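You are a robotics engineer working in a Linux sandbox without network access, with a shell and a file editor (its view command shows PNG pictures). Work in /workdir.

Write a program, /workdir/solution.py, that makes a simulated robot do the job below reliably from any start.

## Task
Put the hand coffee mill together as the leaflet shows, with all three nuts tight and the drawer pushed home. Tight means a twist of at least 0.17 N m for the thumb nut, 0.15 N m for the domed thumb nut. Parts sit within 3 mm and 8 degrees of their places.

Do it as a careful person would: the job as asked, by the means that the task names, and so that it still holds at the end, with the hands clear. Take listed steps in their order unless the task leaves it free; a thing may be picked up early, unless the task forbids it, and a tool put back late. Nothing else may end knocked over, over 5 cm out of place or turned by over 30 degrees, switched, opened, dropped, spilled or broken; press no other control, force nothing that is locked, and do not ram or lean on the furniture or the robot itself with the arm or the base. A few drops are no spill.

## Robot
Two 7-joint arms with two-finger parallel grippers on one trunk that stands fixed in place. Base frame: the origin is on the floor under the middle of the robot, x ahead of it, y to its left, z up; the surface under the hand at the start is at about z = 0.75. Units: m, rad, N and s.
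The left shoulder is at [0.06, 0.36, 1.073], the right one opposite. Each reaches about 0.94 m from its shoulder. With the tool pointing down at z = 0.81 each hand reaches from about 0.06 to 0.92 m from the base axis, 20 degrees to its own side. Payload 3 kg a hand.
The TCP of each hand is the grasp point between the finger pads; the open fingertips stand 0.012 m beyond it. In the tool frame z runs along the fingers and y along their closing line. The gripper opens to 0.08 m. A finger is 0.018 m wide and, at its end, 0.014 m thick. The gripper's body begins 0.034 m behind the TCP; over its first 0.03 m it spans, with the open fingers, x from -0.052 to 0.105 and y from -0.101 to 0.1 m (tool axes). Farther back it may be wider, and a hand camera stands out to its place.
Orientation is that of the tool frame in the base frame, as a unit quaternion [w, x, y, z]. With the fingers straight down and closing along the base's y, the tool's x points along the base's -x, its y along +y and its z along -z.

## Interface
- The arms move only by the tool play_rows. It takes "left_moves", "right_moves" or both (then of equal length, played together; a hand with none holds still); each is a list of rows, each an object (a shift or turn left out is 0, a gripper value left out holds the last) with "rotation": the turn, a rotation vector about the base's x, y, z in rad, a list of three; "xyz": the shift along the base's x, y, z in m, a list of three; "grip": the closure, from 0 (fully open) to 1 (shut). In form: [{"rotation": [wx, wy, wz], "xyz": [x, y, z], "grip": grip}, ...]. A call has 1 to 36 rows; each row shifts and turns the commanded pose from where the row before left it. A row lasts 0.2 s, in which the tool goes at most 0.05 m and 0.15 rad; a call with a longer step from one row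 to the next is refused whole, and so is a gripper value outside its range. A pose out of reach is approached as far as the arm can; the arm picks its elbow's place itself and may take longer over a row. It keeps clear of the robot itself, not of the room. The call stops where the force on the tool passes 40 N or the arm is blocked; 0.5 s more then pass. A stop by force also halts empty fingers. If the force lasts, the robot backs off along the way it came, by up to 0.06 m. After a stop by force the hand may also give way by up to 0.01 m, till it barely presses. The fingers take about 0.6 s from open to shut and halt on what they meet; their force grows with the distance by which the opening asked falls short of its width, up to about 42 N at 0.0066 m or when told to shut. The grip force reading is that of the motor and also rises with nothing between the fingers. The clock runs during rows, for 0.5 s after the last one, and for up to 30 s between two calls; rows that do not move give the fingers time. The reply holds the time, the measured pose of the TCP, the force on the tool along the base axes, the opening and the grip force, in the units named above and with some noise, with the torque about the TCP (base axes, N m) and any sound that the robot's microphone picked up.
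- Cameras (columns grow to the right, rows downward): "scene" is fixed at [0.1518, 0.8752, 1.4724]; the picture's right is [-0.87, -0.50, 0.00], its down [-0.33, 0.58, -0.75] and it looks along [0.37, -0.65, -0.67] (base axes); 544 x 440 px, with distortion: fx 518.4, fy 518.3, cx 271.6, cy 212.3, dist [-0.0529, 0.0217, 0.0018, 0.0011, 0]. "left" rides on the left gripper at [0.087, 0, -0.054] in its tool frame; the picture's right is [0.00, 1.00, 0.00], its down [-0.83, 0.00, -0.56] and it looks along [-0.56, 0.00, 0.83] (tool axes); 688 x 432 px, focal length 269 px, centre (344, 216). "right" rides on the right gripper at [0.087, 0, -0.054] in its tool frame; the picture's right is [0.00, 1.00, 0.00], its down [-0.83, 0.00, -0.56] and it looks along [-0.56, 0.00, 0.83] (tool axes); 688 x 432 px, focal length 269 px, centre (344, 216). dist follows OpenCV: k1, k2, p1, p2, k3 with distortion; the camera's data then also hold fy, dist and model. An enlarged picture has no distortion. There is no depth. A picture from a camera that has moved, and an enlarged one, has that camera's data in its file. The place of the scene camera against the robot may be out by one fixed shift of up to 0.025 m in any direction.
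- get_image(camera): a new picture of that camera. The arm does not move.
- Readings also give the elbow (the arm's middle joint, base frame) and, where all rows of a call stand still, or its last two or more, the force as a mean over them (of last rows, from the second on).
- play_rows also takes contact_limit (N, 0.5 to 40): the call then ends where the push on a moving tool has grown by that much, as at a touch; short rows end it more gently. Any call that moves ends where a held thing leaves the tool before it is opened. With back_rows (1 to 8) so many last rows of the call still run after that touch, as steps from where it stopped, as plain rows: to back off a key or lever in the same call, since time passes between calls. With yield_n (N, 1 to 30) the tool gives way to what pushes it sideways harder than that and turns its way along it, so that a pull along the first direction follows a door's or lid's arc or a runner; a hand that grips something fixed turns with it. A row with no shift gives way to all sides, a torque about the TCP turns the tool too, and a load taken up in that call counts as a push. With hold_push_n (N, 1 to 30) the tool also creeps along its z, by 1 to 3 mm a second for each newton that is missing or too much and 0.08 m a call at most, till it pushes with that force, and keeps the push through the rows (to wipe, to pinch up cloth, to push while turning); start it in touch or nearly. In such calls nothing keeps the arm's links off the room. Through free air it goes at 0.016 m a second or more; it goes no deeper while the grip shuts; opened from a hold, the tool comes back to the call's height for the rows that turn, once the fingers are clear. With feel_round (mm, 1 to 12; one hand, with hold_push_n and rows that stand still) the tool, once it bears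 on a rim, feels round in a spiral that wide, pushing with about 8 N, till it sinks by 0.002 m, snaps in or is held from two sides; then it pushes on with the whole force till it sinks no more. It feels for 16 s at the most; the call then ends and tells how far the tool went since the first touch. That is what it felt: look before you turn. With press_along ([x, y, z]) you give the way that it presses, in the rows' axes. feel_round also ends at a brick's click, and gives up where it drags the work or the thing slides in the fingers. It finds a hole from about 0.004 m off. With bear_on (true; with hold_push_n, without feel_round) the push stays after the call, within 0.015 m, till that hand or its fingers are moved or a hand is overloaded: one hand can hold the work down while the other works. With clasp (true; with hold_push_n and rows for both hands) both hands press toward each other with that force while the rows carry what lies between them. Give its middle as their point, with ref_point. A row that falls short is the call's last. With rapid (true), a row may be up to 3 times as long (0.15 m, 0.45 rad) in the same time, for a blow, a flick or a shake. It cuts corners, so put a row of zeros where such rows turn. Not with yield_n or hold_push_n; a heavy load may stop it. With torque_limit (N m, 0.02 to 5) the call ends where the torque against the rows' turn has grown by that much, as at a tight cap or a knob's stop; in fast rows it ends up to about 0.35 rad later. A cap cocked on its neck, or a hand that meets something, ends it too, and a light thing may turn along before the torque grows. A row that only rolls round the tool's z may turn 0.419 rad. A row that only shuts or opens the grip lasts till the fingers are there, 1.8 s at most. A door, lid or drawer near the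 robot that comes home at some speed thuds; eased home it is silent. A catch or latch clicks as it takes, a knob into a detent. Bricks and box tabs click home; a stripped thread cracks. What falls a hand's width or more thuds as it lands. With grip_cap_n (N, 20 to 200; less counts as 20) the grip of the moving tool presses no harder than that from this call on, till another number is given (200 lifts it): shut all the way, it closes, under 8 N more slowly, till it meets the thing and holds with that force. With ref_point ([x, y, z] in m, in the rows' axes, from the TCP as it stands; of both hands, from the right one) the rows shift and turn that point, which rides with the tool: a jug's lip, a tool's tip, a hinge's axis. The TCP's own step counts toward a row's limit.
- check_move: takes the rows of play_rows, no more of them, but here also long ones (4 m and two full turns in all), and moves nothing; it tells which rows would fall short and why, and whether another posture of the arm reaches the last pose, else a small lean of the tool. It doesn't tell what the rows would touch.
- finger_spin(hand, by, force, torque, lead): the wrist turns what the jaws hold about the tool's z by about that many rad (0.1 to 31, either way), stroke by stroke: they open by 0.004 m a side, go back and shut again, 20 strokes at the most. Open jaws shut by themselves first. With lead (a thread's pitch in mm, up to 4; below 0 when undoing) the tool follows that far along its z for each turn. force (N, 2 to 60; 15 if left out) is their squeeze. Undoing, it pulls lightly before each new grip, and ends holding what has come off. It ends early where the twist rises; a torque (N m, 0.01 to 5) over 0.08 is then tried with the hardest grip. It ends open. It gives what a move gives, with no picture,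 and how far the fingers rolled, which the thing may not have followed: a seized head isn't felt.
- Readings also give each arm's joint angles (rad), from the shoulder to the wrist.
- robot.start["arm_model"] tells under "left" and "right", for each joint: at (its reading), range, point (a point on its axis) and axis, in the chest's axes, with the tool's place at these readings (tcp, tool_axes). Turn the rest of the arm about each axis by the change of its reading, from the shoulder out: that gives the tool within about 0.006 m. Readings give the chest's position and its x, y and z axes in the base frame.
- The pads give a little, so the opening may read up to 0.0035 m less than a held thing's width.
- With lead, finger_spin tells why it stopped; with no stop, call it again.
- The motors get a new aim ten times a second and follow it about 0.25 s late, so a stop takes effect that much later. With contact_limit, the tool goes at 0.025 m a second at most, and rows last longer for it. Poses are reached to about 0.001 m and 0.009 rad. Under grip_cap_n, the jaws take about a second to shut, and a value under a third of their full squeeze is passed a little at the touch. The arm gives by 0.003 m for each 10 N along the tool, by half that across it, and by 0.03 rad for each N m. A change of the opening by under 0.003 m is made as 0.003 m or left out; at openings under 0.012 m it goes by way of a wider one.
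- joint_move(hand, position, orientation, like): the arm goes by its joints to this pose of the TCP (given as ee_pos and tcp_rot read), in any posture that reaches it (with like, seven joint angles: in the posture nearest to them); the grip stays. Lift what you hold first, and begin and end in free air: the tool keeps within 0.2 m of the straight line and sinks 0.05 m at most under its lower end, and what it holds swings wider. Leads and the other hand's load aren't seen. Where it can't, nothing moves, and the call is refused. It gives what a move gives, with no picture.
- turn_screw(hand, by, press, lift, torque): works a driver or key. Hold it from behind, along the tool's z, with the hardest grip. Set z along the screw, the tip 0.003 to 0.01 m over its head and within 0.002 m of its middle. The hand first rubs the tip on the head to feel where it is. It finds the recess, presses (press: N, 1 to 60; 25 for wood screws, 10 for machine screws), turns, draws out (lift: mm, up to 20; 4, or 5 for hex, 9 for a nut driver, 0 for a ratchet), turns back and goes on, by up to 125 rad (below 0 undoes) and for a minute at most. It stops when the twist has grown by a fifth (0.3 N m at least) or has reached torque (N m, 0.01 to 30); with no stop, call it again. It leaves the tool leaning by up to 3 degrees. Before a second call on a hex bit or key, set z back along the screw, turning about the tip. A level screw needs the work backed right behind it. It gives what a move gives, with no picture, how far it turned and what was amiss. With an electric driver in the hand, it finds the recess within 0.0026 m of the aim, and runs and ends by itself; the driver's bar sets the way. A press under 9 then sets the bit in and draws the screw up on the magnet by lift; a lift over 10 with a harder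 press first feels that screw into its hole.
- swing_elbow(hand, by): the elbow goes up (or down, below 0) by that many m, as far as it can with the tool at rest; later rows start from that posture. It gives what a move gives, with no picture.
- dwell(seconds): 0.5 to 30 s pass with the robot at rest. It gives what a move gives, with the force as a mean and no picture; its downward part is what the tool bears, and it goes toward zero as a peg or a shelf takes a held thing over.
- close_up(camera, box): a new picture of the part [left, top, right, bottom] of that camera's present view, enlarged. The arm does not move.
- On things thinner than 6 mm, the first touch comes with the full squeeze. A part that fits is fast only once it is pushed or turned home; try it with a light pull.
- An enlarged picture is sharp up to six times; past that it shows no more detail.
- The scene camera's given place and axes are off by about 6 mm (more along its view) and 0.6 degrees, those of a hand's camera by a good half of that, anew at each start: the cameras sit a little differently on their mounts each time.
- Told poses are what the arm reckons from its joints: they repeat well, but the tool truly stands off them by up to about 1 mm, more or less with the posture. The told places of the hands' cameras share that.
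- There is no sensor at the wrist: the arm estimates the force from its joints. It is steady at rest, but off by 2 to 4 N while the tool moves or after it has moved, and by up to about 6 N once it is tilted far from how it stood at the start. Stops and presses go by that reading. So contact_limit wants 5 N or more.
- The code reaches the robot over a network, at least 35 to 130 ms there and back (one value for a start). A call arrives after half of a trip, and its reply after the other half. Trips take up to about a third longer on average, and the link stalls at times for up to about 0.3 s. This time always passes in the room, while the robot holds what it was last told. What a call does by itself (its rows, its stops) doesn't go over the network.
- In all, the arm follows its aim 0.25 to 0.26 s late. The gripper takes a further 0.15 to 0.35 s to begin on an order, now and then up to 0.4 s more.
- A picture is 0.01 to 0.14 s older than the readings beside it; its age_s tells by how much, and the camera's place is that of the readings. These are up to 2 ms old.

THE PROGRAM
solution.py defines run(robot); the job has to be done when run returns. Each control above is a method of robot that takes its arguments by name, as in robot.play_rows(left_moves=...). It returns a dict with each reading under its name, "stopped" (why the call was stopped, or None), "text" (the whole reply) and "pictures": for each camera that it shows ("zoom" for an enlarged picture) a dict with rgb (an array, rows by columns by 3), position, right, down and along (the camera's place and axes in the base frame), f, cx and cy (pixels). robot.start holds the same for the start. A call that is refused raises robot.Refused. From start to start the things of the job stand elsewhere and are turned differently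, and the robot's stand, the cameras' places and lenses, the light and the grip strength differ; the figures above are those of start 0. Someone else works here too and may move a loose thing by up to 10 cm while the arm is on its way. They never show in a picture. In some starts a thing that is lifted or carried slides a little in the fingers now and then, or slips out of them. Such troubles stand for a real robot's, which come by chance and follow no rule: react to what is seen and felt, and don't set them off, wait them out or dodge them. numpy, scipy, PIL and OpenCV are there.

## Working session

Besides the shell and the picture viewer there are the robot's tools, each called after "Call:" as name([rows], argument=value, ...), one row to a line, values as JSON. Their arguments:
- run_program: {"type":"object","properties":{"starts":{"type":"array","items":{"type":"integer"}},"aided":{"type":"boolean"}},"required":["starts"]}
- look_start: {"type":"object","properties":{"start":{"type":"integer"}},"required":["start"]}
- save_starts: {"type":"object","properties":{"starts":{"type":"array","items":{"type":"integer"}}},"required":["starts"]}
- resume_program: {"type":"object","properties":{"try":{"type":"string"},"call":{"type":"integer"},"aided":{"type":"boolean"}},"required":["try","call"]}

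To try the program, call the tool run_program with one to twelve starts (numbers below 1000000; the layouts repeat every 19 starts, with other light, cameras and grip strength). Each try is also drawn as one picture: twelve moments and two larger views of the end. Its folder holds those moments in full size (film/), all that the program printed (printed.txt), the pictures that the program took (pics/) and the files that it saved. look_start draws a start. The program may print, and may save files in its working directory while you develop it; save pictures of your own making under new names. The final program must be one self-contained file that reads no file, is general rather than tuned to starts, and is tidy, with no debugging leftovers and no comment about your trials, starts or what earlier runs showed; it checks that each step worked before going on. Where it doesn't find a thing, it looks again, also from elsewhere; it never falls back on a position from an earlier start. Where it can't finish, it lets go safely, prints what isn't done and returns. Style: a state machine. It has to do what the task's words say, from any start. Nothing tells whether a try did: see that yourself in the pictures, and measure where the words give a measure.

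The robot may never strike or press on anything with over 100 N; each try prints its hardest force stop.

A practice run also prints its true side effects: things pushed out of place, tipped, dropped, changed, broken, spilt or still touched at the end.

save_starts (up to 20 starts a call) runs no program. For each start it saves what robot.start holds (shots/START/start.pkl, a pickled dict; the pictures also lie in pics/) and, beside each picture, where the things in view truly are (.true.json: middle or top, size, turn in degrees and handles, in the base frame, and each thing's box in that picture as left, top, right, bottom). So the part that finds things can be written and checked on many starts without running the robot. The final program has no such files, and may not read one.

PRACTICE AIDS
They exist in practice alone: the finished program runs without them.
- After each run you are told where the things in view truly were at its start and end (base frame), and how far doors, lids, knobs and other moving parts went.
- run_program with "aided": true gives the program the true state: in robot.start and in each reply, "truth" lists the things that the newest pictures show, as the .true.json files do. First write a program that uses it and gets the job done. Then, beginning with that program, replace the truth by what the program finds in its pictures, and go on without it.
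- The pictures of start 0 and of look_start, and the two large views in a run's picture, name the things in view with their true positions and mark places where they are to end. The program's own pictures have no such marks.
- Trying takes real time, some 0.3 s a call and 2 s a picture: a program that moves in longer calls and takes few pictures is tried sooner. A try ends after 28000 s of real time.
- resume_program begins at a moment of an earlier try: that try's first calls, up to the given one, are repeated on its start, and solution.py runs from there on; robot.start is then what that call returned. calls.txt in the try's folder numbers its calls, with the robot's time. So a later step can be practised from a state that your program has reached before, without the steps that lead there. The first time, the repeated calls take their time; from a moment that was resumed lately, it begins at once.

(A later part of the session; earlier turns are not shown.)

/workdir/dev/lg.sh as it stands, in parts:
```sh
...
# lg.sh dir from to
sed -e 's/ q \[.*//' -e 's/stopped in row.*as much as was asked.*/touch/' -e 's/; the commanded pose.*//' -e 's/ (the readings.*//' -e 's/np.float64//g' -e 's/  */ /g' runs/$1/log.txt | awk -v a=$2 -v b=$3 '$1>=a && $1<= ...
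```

Call:
run_program(starts=[184,185,186,187,188,189,190,191,192,193,194,195])

```text
start 184: the program ran to its end; ended at 1154 s after 674 calls; force stops 0; side effects: none; picture: runs/059_start184/film.png
truly, at the start (base frame, m): mill case middle [0.662, 0.209, 0.802], turned -88.0 degrees; burr spindle middle [0.678, 0.533, 0.808], turned 12.0 degrees; ring burr middle [0.489, 0.223, 0.765], turned 159.0 degrees; hopper middle [0.594, 0.47, 0.777], turned 91.0 degrees; thrust collar middle [0.538, 0.296, 0.754], turned 52.0 degrees; crank middle [0.731, 0.03, 0.769], turned 79.0 degrees; grounds drawer middle [0.518, 0.02, 0.771], turned -78.0 degrees; thumb nut middle [0.544, 0.112, 0.759], turned 34.0 degrees; thumb nut middle [0.541, 0.349, 0.759], turned -90.0 degrees; domed thumb nut middle [0.822, -0.082, 0.76], turned 71.0 degrees; vanilla syrup middle [0.628, -0.165, 0.816], turned -84.0 degrees; mint syrup middle [0.558, -0.24, 0.816], turned -87.0 degrees; cherry syrup middle [0.718, -0.245, 0.816], turned -98.0 degrees
truly, at the end (base frame, m): mill case middle [0.654, 0.175, 0.802], turned -75.0 degrees; burr spindle middle [0.654, 0.174, 0.862], turned -172.0 degrees; ring burr middle [0.653, 0.174, 0.832], turned 104.0 degrees; hopper middle [0.654, 0.174, 0.864], turned 150.0 degrees; thrust collar middle [0.654, 0.173, 0.895], turned -25.0 degrees; crank middle [0.665, 0.13, 0.918], turned -76.0 degrees; grounds drawer middle [0.635, 0.17, 0.783], turned -75.0 degrees; thumb nut middle [0.725, 0.133, 0.85], turned -169.0 degrees; thumb nut middle [0.583, 0.216, 0.85], turned -111.0 degrees; domed thumb nut middle [0.654, 0.173, 0.919], turned 137.0 degrees
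The mill is put together.

start 185: the program ran to its end; ended at 1100 s after 648 calls; force stops 0; side effects: none; picture: runs/059_start185/film.png
truly, at the start (base frame, m): mill case middle [0.663, 0.36, 0.802], turned -90.0 degrees; burr spindle middle [0.51, 0.443, 0.808], turned -137.0 degrees; ring burr middle [0.593, 0.218, 0.765], turned 131.0 degrees; hopper middle [0.62, 0.716, 0.777], turned 170.0 degrees; thrust collar middle [0.762, 0.514, 0.754], turned 95.0 degrees; crank middle [0.709, 0.212, 0.769], turned 165.0 degrees; grounds drawer middle [0.519, 0.042, 0.771], turned -180.0 degrees; thumb nut middle [0.496, 0.174, 0.759], turned 66.0 degrees; thumb nut middle [0.53, 0.371, 0.759], turned 117.0 degrees; domed thumb nut middle [0.424, 0.216, 0.76], turned 179.0 degrees; vanilla syrup middle [0.628, -0.065, 0.816], turned -84.0 degrees; mint syrup middle [0.558, -0.14, 0.816], turned -87.0 degrees; cherry syrup middle [0.718, -0.145, 0.816], turned -98.0 degrees
truly, at the end (base frame, m): mill case middle [0.637, 0.287, 0.802], turned -50.0 degrees; burr spindle middle [0.638, 0.286, 0.863], turned 123.0 degrees; ring burr middle [0.638, 0.286, 0.832], turned -49.0 degrees; hopper middle [0.638, 0.285, 0.864], turned 175.0 degrees; thrust collar middle [0.638, 0.285, 0.895], turned 45.0 degrees; crank middle [0.667, 0.251, 0.917], turned -50.0 degrees; grounds drawer middle [0.623, 0.273, 0.783], turned -50.0 degrees; thumb nut middle [0.719, 0.28, 0.85], turned -9.0 degrees; thumb nut middle [0.555, 0.293, 0.85], turned 71.0 degrees; domed thumb nut middle [0.639, 0.284, 0.919], turned -83.0 degrees
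The mill is put together.

start 186: the program ran to its end; ended at 1164 s after 675 calls; force stops 0; side effects: none; picture: runs/059_start186/film.png
truly, at the start (base frame, m): mill case middle [0.5, 0.075, 0.802], turned 10.0 degrees; burr spindle middle [0.612, 0.435, 0.808], turned -81.0 degrees; ring burr middle [0.539, 0.229, 0.765], turned 129.0 degrees; hopper middle [0.62, 0.652, 0.777], turned 57.0 degrees; thrust collar middle [0.706, 0.502, 0.754], turned -3.0 degrees; crank middle [0.73, 0.273, 0.769], turned -178.0 degrees; grounds drawer middle [0.779, 0.018, 0.771], turned -156.0 degrees; thumb nut middle [0.543, 0.474, 0.759], turned -63.0 degrees; thumb nut middle [0.714, 0.325, 0.759], turned -61.0 degrees; domed thumb nut middle [0.547, 0.372, 0.76], turned -132.0 degrees; vanilla syrup middle [0.678, -0.115, 0.816], turned -84.0 degrees; mint syrup middle [0.608, -0.19, 0.816], turned -87.0 degrees; cherry syrup middle [0.768, -0.195, 0.816], turned -98.0 degrees
truly, at the end (base frame, m): mill case middle [0.492, 0.078, 0.802], turned -36.0 degrees; burr spindle middle [0.492, 0.078, 0.862], turned -133.0 degrees; ring burr middle [0.492, 0.077, 0.832], turned 144.0 degrees; hopper middle [0.492, 0.078, 0.864], turned 9.0 degrees; thrust collar middle [0.492, 0.078, 0.895], turned -37.0 degrees; crank middle [0.528, 0.052, 0.918], turned -36.0 degrees; grounds drawer middle [0.48, 0.063, 0.783], turned -36.0 degrees; thumb nut middle [0.411, 0.065, 0.85], turned -31.0 degrees; thumb nut middle [0.573, 0.091, 0.85], turned -87.0 degrees; domed thumb nut middle [0.493, 0.078, 0.919], turned 60.0 degrees
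drawer: the part slipped out of the fingers
The mill is put together.

start 187: the program ran to its end; ended at 1775 s after 739 calls; force stops 0; side effects: none; picture: runs/059_start187/film.png
truly, at the start (base frame, m): mill case middle [0.653, 0.303, 0.802], turned 76.0 degrees; burr spindle middle [0.355, 0.458, 0.808], turned -89.0 degrees; ring burr middle [0.497, 0.45, 0.765], turned 160.0 degrees; hopper middle [0.698, 0.569, 0.777], turned 93.0 degrees; thrust collar middle [0.567, 0.679, 0.754], turned -122.0 degrees; crank middle [0.475, 0.343, 0.769], turned 109.0 degrees; grounds drawer middle [0.453, 0.094, 0.771], turned 115.0 degrees; thumb nut middle [0.466, 0.243, 0.759], turned 15.0 degrees; thumb nut middle [0.364, 0.329, 0.759], turned -167.0 degrees; domed thumb nut middle [0.573, 0.138, 0.76], turned 171.0 degrees; vanilla syrup middle [0.578, -0.115, 0.816], turned -84.0 degrees; mint syrup middle [0.508, -0.19, 0.816], turned -87.0 degrees; cherry syrup middle [0.668, -0.195, 0.816], turned -98.0 degrees; mill leaflet middle [0.862, 0.325, 0.883], turned -92.0 degrees
truly, at the end (base frame, m): mill case middle [0.591, 0.299, 0.802], turned -165.0 degrees; burr spindle middle [0.591, 0.299, 0.862], turned -119.0 degrees; ring burr middle [0.591, 0.299, 0.832], turned -164.0 degrees; hopper middle [0.591, 0.299, 0.864], turned 60.0 degrees; thrust collar middle [0.567, 0.679, 0.754], turned -122.0 degrees; crank middle [0.474, 0.343, 0.769], turned 107.0 degrees; grounds drawer middle [0.453, 0.094, 0.771], turned 115.0 degrees; thumb nut middle [0.496, 0.323, 0.764], turned -157.0 degrees; thumb nut middle [0.55, 0.228, 0.85], turned 98.0 degrees; domed thumb nut middle [0.573, 0.138, 0.76], turned 171.0 degrees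; syrup stand middle [0.563, -0.38, 0.767], turned -90.0 degrees
second thumb nut: the part slipped out of the fingers
second thumb nut: no hand could take it as it lay
second thumb nut: the second thumb nut is nowhere to be seen
second thumb nut: the second thumb nut is nowhere to be seen
second thumb nut: the second thumb nut is nowhere to be seen
second thumb nut: the second thumb nut is nowhere to be seen
second thumb nut: the second thumb nut is nowhere to be seen
second thumb nut: the second thumb nut is nowhere to be seen
second thumb nut: the second thumb nut is nowhere to be seen
second thumb nut: the second thumb nut is nowhere to be seen
second thumb nut: the second thumb nut is nowhere to be seen
second thumb nut: the second thumb nut is nowhere to be seen
second thumb nut: the second thumb nut is nowhere to be seen
second thumb nut: the second thumb nut is nowhere to be seen
Not done: second thumb nut, collar, crank, domed nut, drawer.

start 188: the program ran to its end; ended at 1089 s after 626 calls; force stops 0; side effects: none; picture: runs/059_start188/film.png
truly, at the start (base frame, m): mill case middle [0.66, 0.402, 0.802], turned -85.0 degrees; burr spindle middle [0.681, 0.264, 0.808], turned -80.0 degrees; ring burr middle [0.409, 0.385, 0.765], turned -57.0 degrees; hopper middle [0.689, 0.669, 0.777], turned 157.0 degrees; thrust collar middle [0.542, 0.475, 0.754], turned 123.0 degrees; crank middle [0.723, 0.067, 0.769], turned -159.0 degrees; grounds drawer middle [0.554, 0.137, 0.771], turned -19.0 degrees; thumb nut middle [0.47, 0.31, 0.759], turned -105.0 degrees; thumb nut middle [0.318, 0.248, 0.759], turned -133.0 degrees; domed thumb nut middle [0.734, 0.141, 0.76], turned -67.0 degrees; vanilla syrup middle [0.578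, -0.065, 0.816], turned -84.0 degrees; mint syrup middle [0.508, -0.14, 0.816], turned -87.0 degrees; cherry syrup middle [0.668, -0.145, 0.816], turned -98.0 degrees
truly, at the end (base frame, m): mill case middle [0.629, 0.366, 0.802], turned -55.0 degrees; burr spindle middle [0.629, 0.365, 0.862], turned 119.0 degrees; ring burr middle [0.629, 0.365, 0.832], turned 124.0 degrees; hopper middle [0.629, 0.365, 0.864], turned 170.0 degrees; thrust collar middle [0.629, 0.365, 0.895], turned 70.0 degrees; crank middle [0.655, 0.329, 0.918], turned -55.0 degrees; grounds drawer middle [0.613, 0.354, 0.783], turned -55.0 degrees; thumb nut middle [0.548, 0.38, 0.85], turned -178.0 degrees; thumb nut middle [0.71, 0.351, 0.85], turned 167.0 degrees; domed thumb nut middle [0.63, 0.364, 0.919], turned 16.0 degrees; dip pump middle [0.683, -0.505, 0.832], turned -90.0 degrees
The mill is put together.

start 189: the program ran to its end; ended at 1044 s after 653 calls; force stops 0; side effects: none; picture: runs/059_start189/film.png
truly, at the start (base frame, m): mill case middle [0.696, 0.194, 0.802], turned 180.0 degrees; burr spindle middle [0.483, 0.374, 0.808], turned 124.0 degrees; ring burr middle [0.56, 0.357, 0.765], turned 0.0 degrees; hopper middle [0.725, 0.531, 0.777], turned -68.0 degrees; thrust collar middle [0.572, 0.179, 0.754], turned -160.0 degrees; crank middle [0.82, -0.044, 0.769], turned -61.0 degrees; grounds drawer middle [0.615, -0.019, 0.771], turned -48.0 degrees; thumb nut middle [0.448, 0.266, 0.759], turned 10.0 degrees; thumb nut middle [0.44, 0.162, 0.759], turned 161.0 degrees; domed thumb nut middle [0.714, 0.393, 0.76], turned 23.0 degrees; vanilla syrup middle [0.678, -0.165, 0.816], turned -84.0 degrees; mint syrup middle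 [0.608, -0.24, 0.816], turned -87.0 degrees; cherry syrup middle [0.768, -0.245, 0.816], turned -98.0 degrees
truly, at the end (base frame, m): mill case middle [0.689, 0.194, 0.802], turned -163.0 degrees; burr spindle middle [0.689, 0.194, 0.862], turned -79.0 degrees; ring burr middle [0.688, 0.194, 0.832], turned 16.0 degrees; hopper middle [0.689, 0.194, 0.864], turned -119.0 degrees; thrust collar middle [0.688, 0.193, 0.895], turned 36.0 degrees; crank middle [0.646, 0.181, 0.918], turned -163.0 degrees; grounds drawer middle [0.683, 0.212, 0.783], turned -163.0 degrees; thumb nut middle [0.728, 0.266, 0.85], turned -24.0 degrees; thumb nut middle [0.65, 0.122, 0.85], turned 99.0 degrees; domed thumb nut middle [0.688, 0.194, 0.919], turned 21.0 degrees
The mill is put together.

start 190: the program ran to its end; ended at 1279 s after 712 calls; force stops 0; side effects: none; picture: runs/059_start190/film.png
truly, at the start (base frame, m): mill case middle [0.622, 0.269, 0.802], turned -2.0 degrees; burr spindle middle [0.753, 0.283, 0.808], turned -66.0 degrees; ring burr middle [0.444, 0.287, 0.765], turned -62.0 degrees; hopper middle [0.667, 0.592, 0.777], turned 71.0 degrees; thrust collar middle [0.553, 0.385, 0.754], turned -53.0 degrees; crank middle [0.488, 0.1, 0.769], turned 25.0 degrees; grounds drawer middle [0.495, -0.053, 0.771], turned 137.0 degrees; thumb nut middle [0.44, 0.187, 0.759], turned -108.0 degrees; thumb nut middle [0.771, 0.056, 0.759], turned 58.0 degrees; domed thumb nut middle [0.756, 0.195, 0.76], turned 28.0 degrees; vanilla syrup middle [0.628, -0.165, 0.816], turned -84.0 degrees; mint syrup middle [0.558, -0.24, 0.816], turned -87.0 degrees; cherry syrup middle [0.718, -0.245, 0.816], turned -98.0 degrees
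truly, at the end (base frame, m): mill case middle [0.6, 0.263, 0.802], turned -5.0 degrees; burr spindle middle [0.601, 0.263, 0.862], turned -102.0 degrees; ring burr middle [0.6, 0.263, 0.832], turned 175.0 degrees; hopper middle [0.601, 0.263, 0.864], turned 40.0 degrees; thrust collar middle [0.601, 0.263, 0.895], turned -57.0 degrees; crank middle [0.646, 0.259, 0.918], turned -5.0 degrees; grounds drawer middle [0.597, 0.243, 0.783], turned -5.0 degrees; thumb nut middle [0.537, 0.21, 0.85], turned -124.0 degrees; thumb nut middle [0.663, 0.315, 0.85], turned 41.0 degrees; domed thumb nut middle [0.602, 0.263, 0.919], turned -79.0 degrees
case: the part slipped out of the fingers
case: the part slipped out of the fingers
case: the part slipped out of the fingers
case: the part slipped out of the fingers
The mill is put together.

start 191: the program ran to its end; ended at 1070 s after 611 calls; force stops 0; side effects: none; picture: runs/059_start191/film.png
truly, at the start (base frame, m): mill case middle [0.762, 0.296, 0.802], turned -173.0 degrees; burr spindle middle [0.595, 0.226, 0.808], turned 99.0 degrees; ring burr middle [0.505, 0.416, 0.765], turned 16.0 degrees; hopper middle [0.659, 0.554, 0.777], turned 93.0 degrees; thrust collar middle [0.67, 0.421, 0.754], turned 147.0 degrees; crank middle [0.773, 0.015, 0.769], turned 175.0 degrees; grounds drawer middle [0.533, 0.05, 0.771], turned 93.0 degrees; thumb nut middle [0.58, 0.327, 0.759], turned 117.0 degrees; thumb nut middle [0.576, 0.43, 0.759], turned 60.0 degrees; domed thumb nut middle [0.565, 0.162, 0.76], turned -77.0 degrees; vanilla syrup middle [0.678, -0.115, 0.816], turned -84.0 degrees; mint syrup middle [0.608, -0.19, 0.816], turned -87.0 degrees; cherry syrup middle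 [0.768, -0.195, 0.816], turned -98.0 degrees
truly, at the end (base frame, m): mill case middle [0.734, 0.3, 0.802], turned -162.0 degrees; burr spindle middle [0.734, 0.301, 0.862], turned -80.0 degrees; ring burr middle [0.735, 0.3, 0.832], turned 18.0 degrees; hopper middle [0.735, 0.301, 0.864], turned 63.0 degrees; thrust collar middle [0.735, 0.3, 0.895], turned 45.0 degrees; crank middle [0.692, 0.288, 0.918], turned -163.0 degrees; grounds drawer middle [0.728, 0.319, 0.783], turned -162.0 degrees; thumb nut middle [0.696, 0.228, 0.85], turned 146.0 degrees; thumb nut middle [0.772, 0.373, 0.85], turned -17.0 degrees; domed thumb nut middle [0.734, 0.3, 0.919], turned 167.0 degrees
crank: the part slipped out of the fingers
The mill is put together.

start 192: the program ran to its end; ended at 1042 s after 593 calls; force stops 0; side effects: none; picture: runs/059_start192/film.png
truly, at the start (base frame, m): mill case middle [0.657, 0.207, 0.802], turned -170.0 degrees; burr spindle middle [0.522, 0.324, 0.808], turned -53.0 degrees; ring burr middle [0.606, 0.408, 0.765], turned 15.0 degrees; hopper middle [0.667, 0.592, 0.777], turned 137.0 degrees; thrust collar middle [0.683, 0.371, 0.754], turned 58.0 degrees; crank middle [0.429, 0.275, 0.769], turned -64.0 degrees; grounds drawer middle [0.849, -0.067, 0.771], turned -55.0 degrees; thumb nut middle [0.673, 0.05, 0.759], turned 152.0 degrees; thumb nut middle [0.471, 0.05, 0.759], turned 157.0 degrees; domed thumb nut middle [0.604, -0.068, 0.76], turned 22.0 degrees; vanilla syrup middle [0.628, -0.165, 0.816], turned -84.0 degrees; mint syrup middle [0.558, -0.24, 0.816], turned -87.0 degrees; cherry syrup middle [0.718, -0.245, 0.816], turned -98.0 degrees
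truly, at the end (base frame, m): mill case middle [0.651, 0.206, 0.802], turned -169.0 degrees; burr spindle middle [0.65, 0.206, 0.863], turned 5.0 degrees; ring burr middle [0.651, 0.206, 0.832], turned 13.0 degrees; hopper middle [0.65, 0.206, 0.864], turned 57.0 degrees; thrust collar middle [0.65, 0.206, 0.895], turned 10.0 degrees; crank middle [0.606, 0.197, 0.917], turned -168.0 degrees; grounds drawer middle [0.647, 0.225, 0.783], turned -169.0 degrees; thumb nut middle [0.697, 0.274, 0.85], turned -32.0 degrees; thumb nut middle [0.606, 0.138, 0.85], turned 91.0 degrees; domed thumb nut middle [0.649, 0.205, 0.919], turned -15.0 degrees
The mill is put together.

start 193: the program ran to its end; ended at 1428 s after 778 calls; force stops 1, the hardest at 40 N; side effects: none; picture: runs/059_start193/film.png
truly, at the start (base frame, m): mill case middle [0.664, 0.262, 0.802], turned -85.0 degrees; burr spindle middle [0.655, 0.105, 0.808], turned -68.0 degrees; ring burr middle [0.533, 0.33, 0.765], turned -1.0 degrees; hopper middle [0.692, 0.539, 0.777], turned 176.0 degrees; thrust collar middle [0.766, 0.393, 0.754], turned 95.0 degrees; crank middle [0.72, 0.065, 0.769], turned -95.0 degrees; grounds drawer middle [0.492, 0.065, 0.771], turned -1.0 degrees; thumb nut middle [0.666, -0.007, 0.759], turned 155.0 degrees; thumb nut middle [0.785, 0.035, 0.759], turned 41.0 degrees; domed thumb nut middle [0.573, 0.389, 0.76], turned 84.0 degrees; mint syrup middle [0.558, -0.24, 0.816], turned -87.0 degrees; vanilla syrup middle [0.628, -0.165, 0.816], turned -84.0 degrees
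truly, at the end (base frame, m): mill case middle [0.679, 0.268, 0.802], turned -21.0 degrees; burr spindle middle [0.68, 0.268, 0.862], turned -116.0 degrees; ring burr middle [0.679, 0.268, 0.832], turned 160.0 degrees; hopper middle [0.68, 0.268, 0.864], turned -156.0 degrees; thrust collar middle [0.68, 0.268, 0.895], turned 75.0 degrees; crank middle [0.722, 0.254, 0.918], turned -20.0 degrees; grounds drawer middle [0.673, 0.25, 0.783], turned -21.0 degrees; thumb nut middle [0.604, 0.234, 0.85], turned 129.0 degrees; thumb nut middle [0.754, 0.302, 0.85], turned -76.0 degrees; domed thumb nut middle [0.681, 0.268, 0.919], turned 115.0 degrees
first thumb nut: the part slipped out of the fingers
domed nut: the part slipped out of the fingers
domed nut: no hand could take it as it lay
domed nut: the part slipped out of the fingers
The mill is put together.

start 194: the program ran to its end; ended at 1130 s after 650 calls; force stops 0; side effects: none; picture: runs/059_start194/film.png
truly, at the start (base frame, m): mill case middle [0.695, 0.293, 0.802], turned 57.0 degrees; burr spindle middle [0.625, 0.599, 0.808], turned 93.0 degrees; ring burr middle [0.5, 0.31, 0.765], turned -161.0 degrees; hopper middle [0.429, 0.484, 0.777], turned 103.0 degrees; thrust collar middle [0.529, 0.22, 0.754], turned -83.0 degrees; crank middle [0.621, 0.076, 0.769], turned 99.0 degrees; grounds drawer middle [0.472, 0.026, 0.771], turned 129.0 degrees; thumb nut middle [0.775, 0.089, 0.759], turned -76.0 degrees; thumb nut middle [0.725, 0.098, 0.759], turned 93.0 degrees; domed thumb nut middle [0.464, 0.207, 0.76], turned -128.0 degrees; mint syrup middle [0.558, -0.24, 0.816], turned -87.0 degrees; vanilla syrup middle [0.628, -0.165, 0.816], turned -84.0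 degrees
truly, at the end (base frame, m): mill case middle [0.669, 0.303, 0.802], turned -16.0 degrees; burr spindle middle [0.67, 0.303, 0.863], turned 68.0 degrees; ring burr middle [0.669, 0.303, 0.832], turned 164.0 degrees; hopper middle [0.67, 0.303, 0.864], turned 29.0 degrees; thrust collar middle [0.67, 0.303, 0.895], turned 89.0 degrees; crank middle [0.713, 0.291, 0.917], turned -16.0 degrees; grounds drawer middle [0.664, 0.284, 0.783], turned -16.0 degrees; thumb nut middle [0.597, 0.263, 0.85], turned -104.0 degrees; thumb nut middle [0.74, 0.343, 0.85], turned 80.0 degrees; domed thumb nut middle [0.671, 0.303, 0.919], turned 100.0 degrees
case: the part slipped out of the fingers
drawer: the part slipped out of the fingers
The mill is put together.

start 195: the program ran to its end; ended at 1254 s after 696 calls; force stops 0; side effects: none; picture: runs/059_start195/film.png
truly, at the start (base frame, m): mill case middle [0.617, 0.328, 0.802], turned 152.0 degrees; burr spindle middle [0.708, 0.544, 0.808], turned -82.0 degrees; ring burr middle [0.615, 0.507, 0.765], turned -117.0 degrees; hopper middle [0.535, 0.667, 0.777], turned -180.0 degrees; thrust collar middle [0.528, 0.469, 0.754], turned 42.0 degrees; crank middle [0.655, -0.032, 0.769], turned 22.0 degrees; grounds drawer middle [0.574, 0.121, 0.771], turned 131.0 degrees; thumb nut middle [0.709, 0.171, 0.759], turned -158.0 degrees; thumb nut middle [0.709, 0.039, 0.759], turned -53.0 degrees; domed thumb nut middle [0.452, 0.155, 0.76], turned -129.0 degrees; vanilla syrup middle [0.578, -0.115, 0.816], turned -84.0 degrees; mint syrup middle [0.508, -0.19, 0.816], turned -87.0 degrees; cherry syrup middle [0.668, -0.195, 0.816], turned -98.0 degrees
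truly, at the end (base frame, m): mill case middle [0.596, 0.309, 0.802], turned -163.0 degrees; burr spindle middle [0.596, 0.309, 0.862], turned 11.0 degrees; ring burr middle [0.597, 0.31, 0.832], turned -163.0 degrees; hopper middle [0.596, 0.309, 0.864], turned -118.0 degrees; thrust collar middle [0.596, 0.309, 0.895], turned -31.0 degrees; crank middle [0.553, 0.296, 0.918], turned -163.0 degrees; grounds drawer middle [0.591, 0.328, 0.783], turned -163.0 degrees; thumb nut middle [0.635, 0.382, 0.85], turned 36.0 degrees; thumb nut middle [0.557, 0.237, 0.85], turned -137.0 degrees; domed thumb nut middle [0.595, 0.309, 0.919], turned 121.0 degrees; syrup stand middle [0.563, -0.38, 0.767], turned -90.0 degrees
case: the part slipped out of the fingers
drawer: the part slipped out of the fingers
The mill is put together.
```

```bash
cd /workdir; n=$(grep -n "slipped" runs/059_start187/log.txt | head -1 | cut -d: -f1); sed -e 's/ q \[.*//' -e 's/np.float64//g' -e 's/  */ /g' runs/059_start187/log.txt | tail -n +$((n-8)) | grep -v "call play_rows.*as much\|swing_elbow\|joint_move" | cut -c1-210 | head -90
```

```text
 427.0 c263 move left second thumb nut at [466.2 243.0 750.3] y0.0 t0.0 h0.0>-2.9 lean -0.30>-0.30 fit cpu 1.3
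 427.0 c263 GRASP second thumb nut
 431.9 c265 fit d066 match second met 0.83 d [-0.4 -0.6 0.4] [0. 0. 0.] rel [135.9 21.8 0.3] y165.0 t0.0
 434.4 c267 feel short -0.4 F [1.9, 1.5, -1.8] side [-0.6 1. -0.4]
 437.8 c271 grip 23.7 32.0
 438.8 c273 fit d067 match second met 0.85 d [-1. 0.1 0.4] [ 0.1 0.2 -0. ] rel [136.8 22.0 21.1] y165.0 t0.3
 438.8 c273 CARRY second thumb nut
 441.8 c274 call play_rows 3.0s stopped in row 10 (left hand): the held thing left the tool; the commanded pose is now the measured one 
 441.8 c274 travel: the part slipped out of the fingers from [465.6 242.4 791.4] y-179.8 t163.0 h0.00 [-0.08, 0.35, 0.17, 2.52, -1.8, 0.08, 1.86] to [509.3 388.4 889.4] y15.2 t162.7 h-2.88 now [477.6 283.1 863.
 441.8 c274 SETBACK the part slipped out of the fingers
 441.8 c274 RECOVER second thumb nut
 441.8 c274 PLAN second thumb nut
 441.8 c274 FIND second thumb nut
 452.9 c280 make_out d068 second thumb nut met 0.30 ev 3 [472.8 287.5 752.0] y-46.4 t17.3 -> [514.2 249.4 762.7] y-38.0 t69.4
 473.6 c289 fit d069 sight_case case met 0.86 d [-0.2 -0.3 -0.6] [ 0. -0. 0.2] [591.3 298.1 749.9] y-164.9 t0.0
 480.9 c291 spot second thumb nut 0.06 [579.6 456.2 762.9] y-81.5 t90.0 | 0.06 [548.2 466.6 756.6] y83.7 t53.7 | 0.06 [687.5 463.5 761.7] y-55.4 t90.0 tint [[0.29, -0.35], [0.3, -0.26]]
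 499.4 c295 make_out d070 second thumb nut met 0.68 ev 90 [500.1 325.1 772.1] y-145.3 t146.4 -> [500.0 325.2 773.0] y-145.0 t147.0
 509.6 c299 make_out d071 second thumb nut met 0.69 ev 75 [500.0 325.2 773.0] y-145.0 t147.0 -> [488.4 318.1 751.7] y-59.0 t33.4
 509.6 c299 PLAN second thumb nut
 509.6 c299 SHOVE second thumb nut
 509.6 c299 SETBACK no hand could take it as it lay
 509.6 c299 RECOVER second thumb nut
 509.6 c299 PLAN second thumb nut
 509.6 c299 FIND second thumb nut
 546.0 c303 make_out d072 second thumb nut met 0.69 ev 89 [488.4 318.1 751.7] y-59.0 t33.4 -> [500.1 324.8 773.0] y32.8 t146.6
 556.5 c307 make_out d073 second thumb nut met 0.34 ev 2 [500.1 324.8 773.0] y32.8 t146.6 -> [500.4 295.9 756.2] y-104.8 t57.2
 581.5 c318 fit d074 sight_case case met 0.86 d [ 0. -0.1 0.3] [ 0. -0.1 -0. ] [591.3 298.0 750.3] y-164.9 t0.1
 594.6 c322 spot second thumb nut 0.08 [675.9 426.1 754.8] y-166.7 t53.7 | 0.07 [681.6 450.3 753.8] y-85.0 t53.7 | 0.06 [548.2 423.3 762.6] y-5.7 t90.0 tint [[0.17, -0.29], [0.17, -0.28]]
 623.5 c326 make_out d075 second thumb nut met 0.46 ev 1 [589.0 422.4 768.7] y-41.3 t104.0 -> [610.1 463.5 756.8] y61.3 t59.7
 634.0 c330 make_out d076 second thumb nut met 0.35 ev 1 [554.1 386.9 763.1] y175.5 t78.8 -> [571.4 488.9 767.9] y72.9 t117.5
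 644.7 c334 make_out d077 second thumb nut met 0.35 ev 2 [610.5 422.7 767.8] y178.4 t103.4 -> [565.3 471.7 760.9] y-106.3 t71.9
 669.0 c346 spot second thumb nut 0.15 [689.4 537.8 760.2] y-88.7 t89.9 | 0.12 [503.9 436.7 761.9] y-90.5 t90.0 | 0.11 [698.3 544.7 760.4] y-89.3 t90.0 tint [[0.31, -0.3], [0.31, -0.31]]
 700.4 c350 make_out d078 second thumb nut met 0.57 ev 10 [689.4 537.8 760.2] y-88.7 t89.9 -> [775.4 473.2 770.3] y-82.9 t135.7
 710.6 c354 make_out d079 second thumb nut met 0.42 ev 3 [513.9 436.9 761.9] y85.4 t88.8 -> [495.3 507.2 766.7] y132.9 t107.0
 710.6 c354 SETBACK the second thumb nut is nowhere to be seen
 710.6 c354 RECOVER second thumb nut
 710.6 c354 PLAN second thumb nut
 710.6 c354 FIND second thumb nut
 735.0 c366 spot second thumb nut 0.14 [526.9 454.8 763.1] y-90.4 t90.0 | 0.13 [527.0 467.7 763.0] y-91.4 t90.0 | 0.12 [747.3 428.8 756.1] y87.7 t53.8 tint [[0.29, -0.26], [0.29, -0.31]]
 765.7 c370 make_out d080 second thumb nut met 0.40 ev 3 [526.9 454.8 763.1] y-90.4 t90.0 -> [535.0 547.2 753.3] y64.9 t63.3
 776.0 c374 make_out d081 second thumb nut met 0.41 ev 3 [478.3 430.3 769.3] y-91.7 t91.8 -> [544.0 460.3 758.3] y-74.8 t49.6
 786.1 c378 make_out d082 second thumb nut met 0.44 ev 2 [526.5 438.7 761.4] y88.1 t89.3 -> [450.9 446.8 757.3] y126.6 t82.2
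 786.1 c378 SETBACK the second thumb nut is nowhere to be seen
 786.1 c378 RECOVER second thumb nut
 786.1 c378 PLAN second thumb nut
 786.1 c378 SURVEY second thumb nut
 830.0 c414 spot case 0.29 [590.9 298.6 750.4] y15.0 t0.1 | 0.17 [598.9 268.9 750.6] y104.9 t0.0 | 0.12 [584.0 324.4 750.4] y105.3 t0.1 tint [[0.38, -0.28], [0.29, -0.33]]
 830.0 c414 orient [590.9 298.6 750.4] y-165.0 t0.0 tops [0.54, 0.5] fronts [105, 15, -26, -25]
 856.0 c423 calib left [-3.14 2.17 -1.97] [-0.0026 0.0014 0.0046] met 0.69 [591.1 298.6 750.1] y-165.0 t0.0
 856.0 c423 orient [591.1 298.6 750.1] y-165.0 t0.0 tops [0.69, 0.59] fronts [107, -22, -24, -22]
 856.0 c423 spot second thumb nut 0.08 [679.0 470.4 749.6] y0.0 t0.0 | 0.07 [603.0 -151.4 750.9] y0.0 t0.0 | 0.06 [780.5 489.9 750.0] y-0.0 t0.0 tint [[0.17, -0.27], [0.17, -0.28]]
 856.0 c423 spot bottle 0.26 [506.9 -192.9 746.1] y-0.1 t0.0 | 0.21 [667.9 -196.9 746.5] y83.9 t0.1 | 0.19 [577.4 -115.5 746.9] y8.9 t0.0 | 0.13 [794.0 511.9 745.3] y-0.9 t0.0 | 0.09 [579.8 -111.5 744.0] y15.5 
 856.0 c423 spot second thumb nut 0.08 [679.0 470.4 749.6] y0.0 t0.0 | 0.06 [684.4 461.2 749.2] y0.0 t0.0 | 0.04 [668.6 448.1 749.0] y-0.0 t0.0 tint [[0.17, -0.27], [0.17, -0.28]]
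 856.0 c423 PLAN second thumb nut
 856.0 c423 FIND second thumb nut
 891.4 c435 spot second thumb nut 0.15 [696.6 541.4 763.5] y-89.9 t90.0 | 0.15 [768.0 371.1 754.3] y83.5 t53.7 | 0.11 [687.4 586.8 761.0] y-93.3 t90.0 tint [[0.29, -0.27], [0.29, -0.28]]
 923.0 c439 make_out d083 second thumb nut met 0.00 ev 5 [768.0 371.1 754.3] y83.5 t53.7 -> [777.7 372.0 766.1] y40.7 t114.5
 935.0 c444 make_out d084 second thumb nut met 0.44 ev 1 [696.6 541.4 763.5] y-89.9 t90.0 -> [759.7 463.4 750.5] y-124.2 t49.0
 945.6 c448 make_out d085 second thumb nut met 0.44 ev 1 [477.2 428.0 757.9] y92.3 t82.5 -> [427.4 480.3 761.8] y91.0 t86.5
 945.6 c448 SETBACK the second thumb nut is nowhere to be seen
 945.6 c448 RECOVER second thumb nut
 945.6 c448 PLAN second thumb nut
 945.6 c448 FIND second thumb nut
 969.9 c460 spot second thumb nut 0.15 [689.1 547.1 759.9] y-89.2 t89.9 | 0.11 [503.8 439.7 762.7] y-89.4 t90.0 | 0.11 [698.0 545.7 761.1] y-89.5 t90.0 tint [[0.32, -0.32], [0.31, -0.32]]
1003.4 c464 make_out d086 second thumb nut met 0.41 ev -0 [478.3 438.8 764.0] y-88.7 t89.7 -> [567.1 479.4 770.6] y-54.4 t136.8
1013.6 c468 make_out d087 second thumb nut met 0.46 ev 5 [689.1 547.1 759.9] y-89.2 t89.9 -> [779.2 459.2 768.5] y73.8 t131.4
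1013.6 c468 SETBACK the second thumb nut is nowhere to be seen
1013.6 c468 RECOVER second thumb nut
1013.6 c468 PLAN second thumb nut
1013.6 c468 FIND second thumb nut
1037.9 c480 spot second thumb nut 0.12 [527.1 468.6 762.9] y-91.2 t90.0 | 0.11 [749.2 422.1 753.3] y89.5 t53.8 | 0.11 [689.0 558.4 759.9] y-89.4 t90.0 tint [[0.25, -0.22], [0.29, -0.32]]
1071.9 c484 make_out d088 second thumb nut met 0.40 ev 5 [527.1 446.4 762.5] y104.5 t94.0 -> [474.0 431.2 762.0] y92.2 t76.3
1071.9 c484 SETBACK the second thumb nut is nowhere to be seen
1071.9 c484 RECOVER second thumb nut
1071.9 c484 PLAN second thumb nut
1071.9 c484 FIND second thumb nut
1096.0 c496 spot second thumb nut 0.16 [768.6 371.1 753.5] y86.8 t53.7 | 0.14 [494.9 320.0 769.4] y-180.0 t180.0 | 0.12 [696.5 542.1 763.0] y-90.1 t90.0 tint [[0.03, -0.0], [0.03, -0.01]]
1130.8 c500 make_out d089 second thumb nut met 0.44 ev 35 [494.9 320.0 769.4] y-180.0 t180.0 -> [494.3 319.7 772.4] y-179.9 t174.0
1141.5 c504 make_out d090 second thumb nut met 0.41 ev 17 [494.3 319.7 772.4] y-179.9 t174.0 -> [493.4 320.5 773.2] y-180.0 t177.0
1151.8 c508 make_out d091 second thumb nut met 0.00 ev 2 [768.6 371.1 753.5] y86.8 t53.7 -> [763.0 366.4 757.0] y99.5 t66.4
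1162.4 c512 make_out d092 second thumb nut met 0.43 ev 2 [476.5 443.5 760.4] y-90.7 t80.8 -> [545.7 465.5 755.1] y174.3 t49.4
1162.4 c512 SETBACK the second thumb nut is nowhere to be seen
1162.4 c512 RECOVER second thumb nut
1162.4 c512 PLAN second thumb nut
1162.4 c512 SURVEY second thumb nut
1210.9 c550 spot case 0.32 [591.0 299.1 750.0] y15.2 t0.0 | 0.18 [599.1 268.6 750.0] y104.9 t0.1 | 0.15 [583.7 326.5 749.4] y15.2 t0.0 tint [[0.34, -0.25], [0.23, -0.34]]
1210.9 c550 orient [591.0 299.1 750.0] y-164.8 t0.0 tops [0.56, 0.52] fronts [75, 14, -10, -31]
1243.9 c561 calib left [-2.97 1.85 -1.57] [-0.0035 0.0016 0.0038] met 0.67 [591.1 298.7 749.8] y-164.9 t0.0
1243.9 c561 orient [591.1 298.7 749.8] y-164.9 t0.0 tops [0.67, 0.58] fronts [99, -24, -18, -21]
1243.9 c561 spot second thumb nut 0.08 [669.1 449.4 747.9] y-0.0 t0.0 | 0.06 [602.6 -151.1 750.3] y0.0 t0.0 | 0.05 [684.1 463.0 748.6] y-0.0 t0.0 tint [[0.16, -0.27], [0.16, -0.24]]
```

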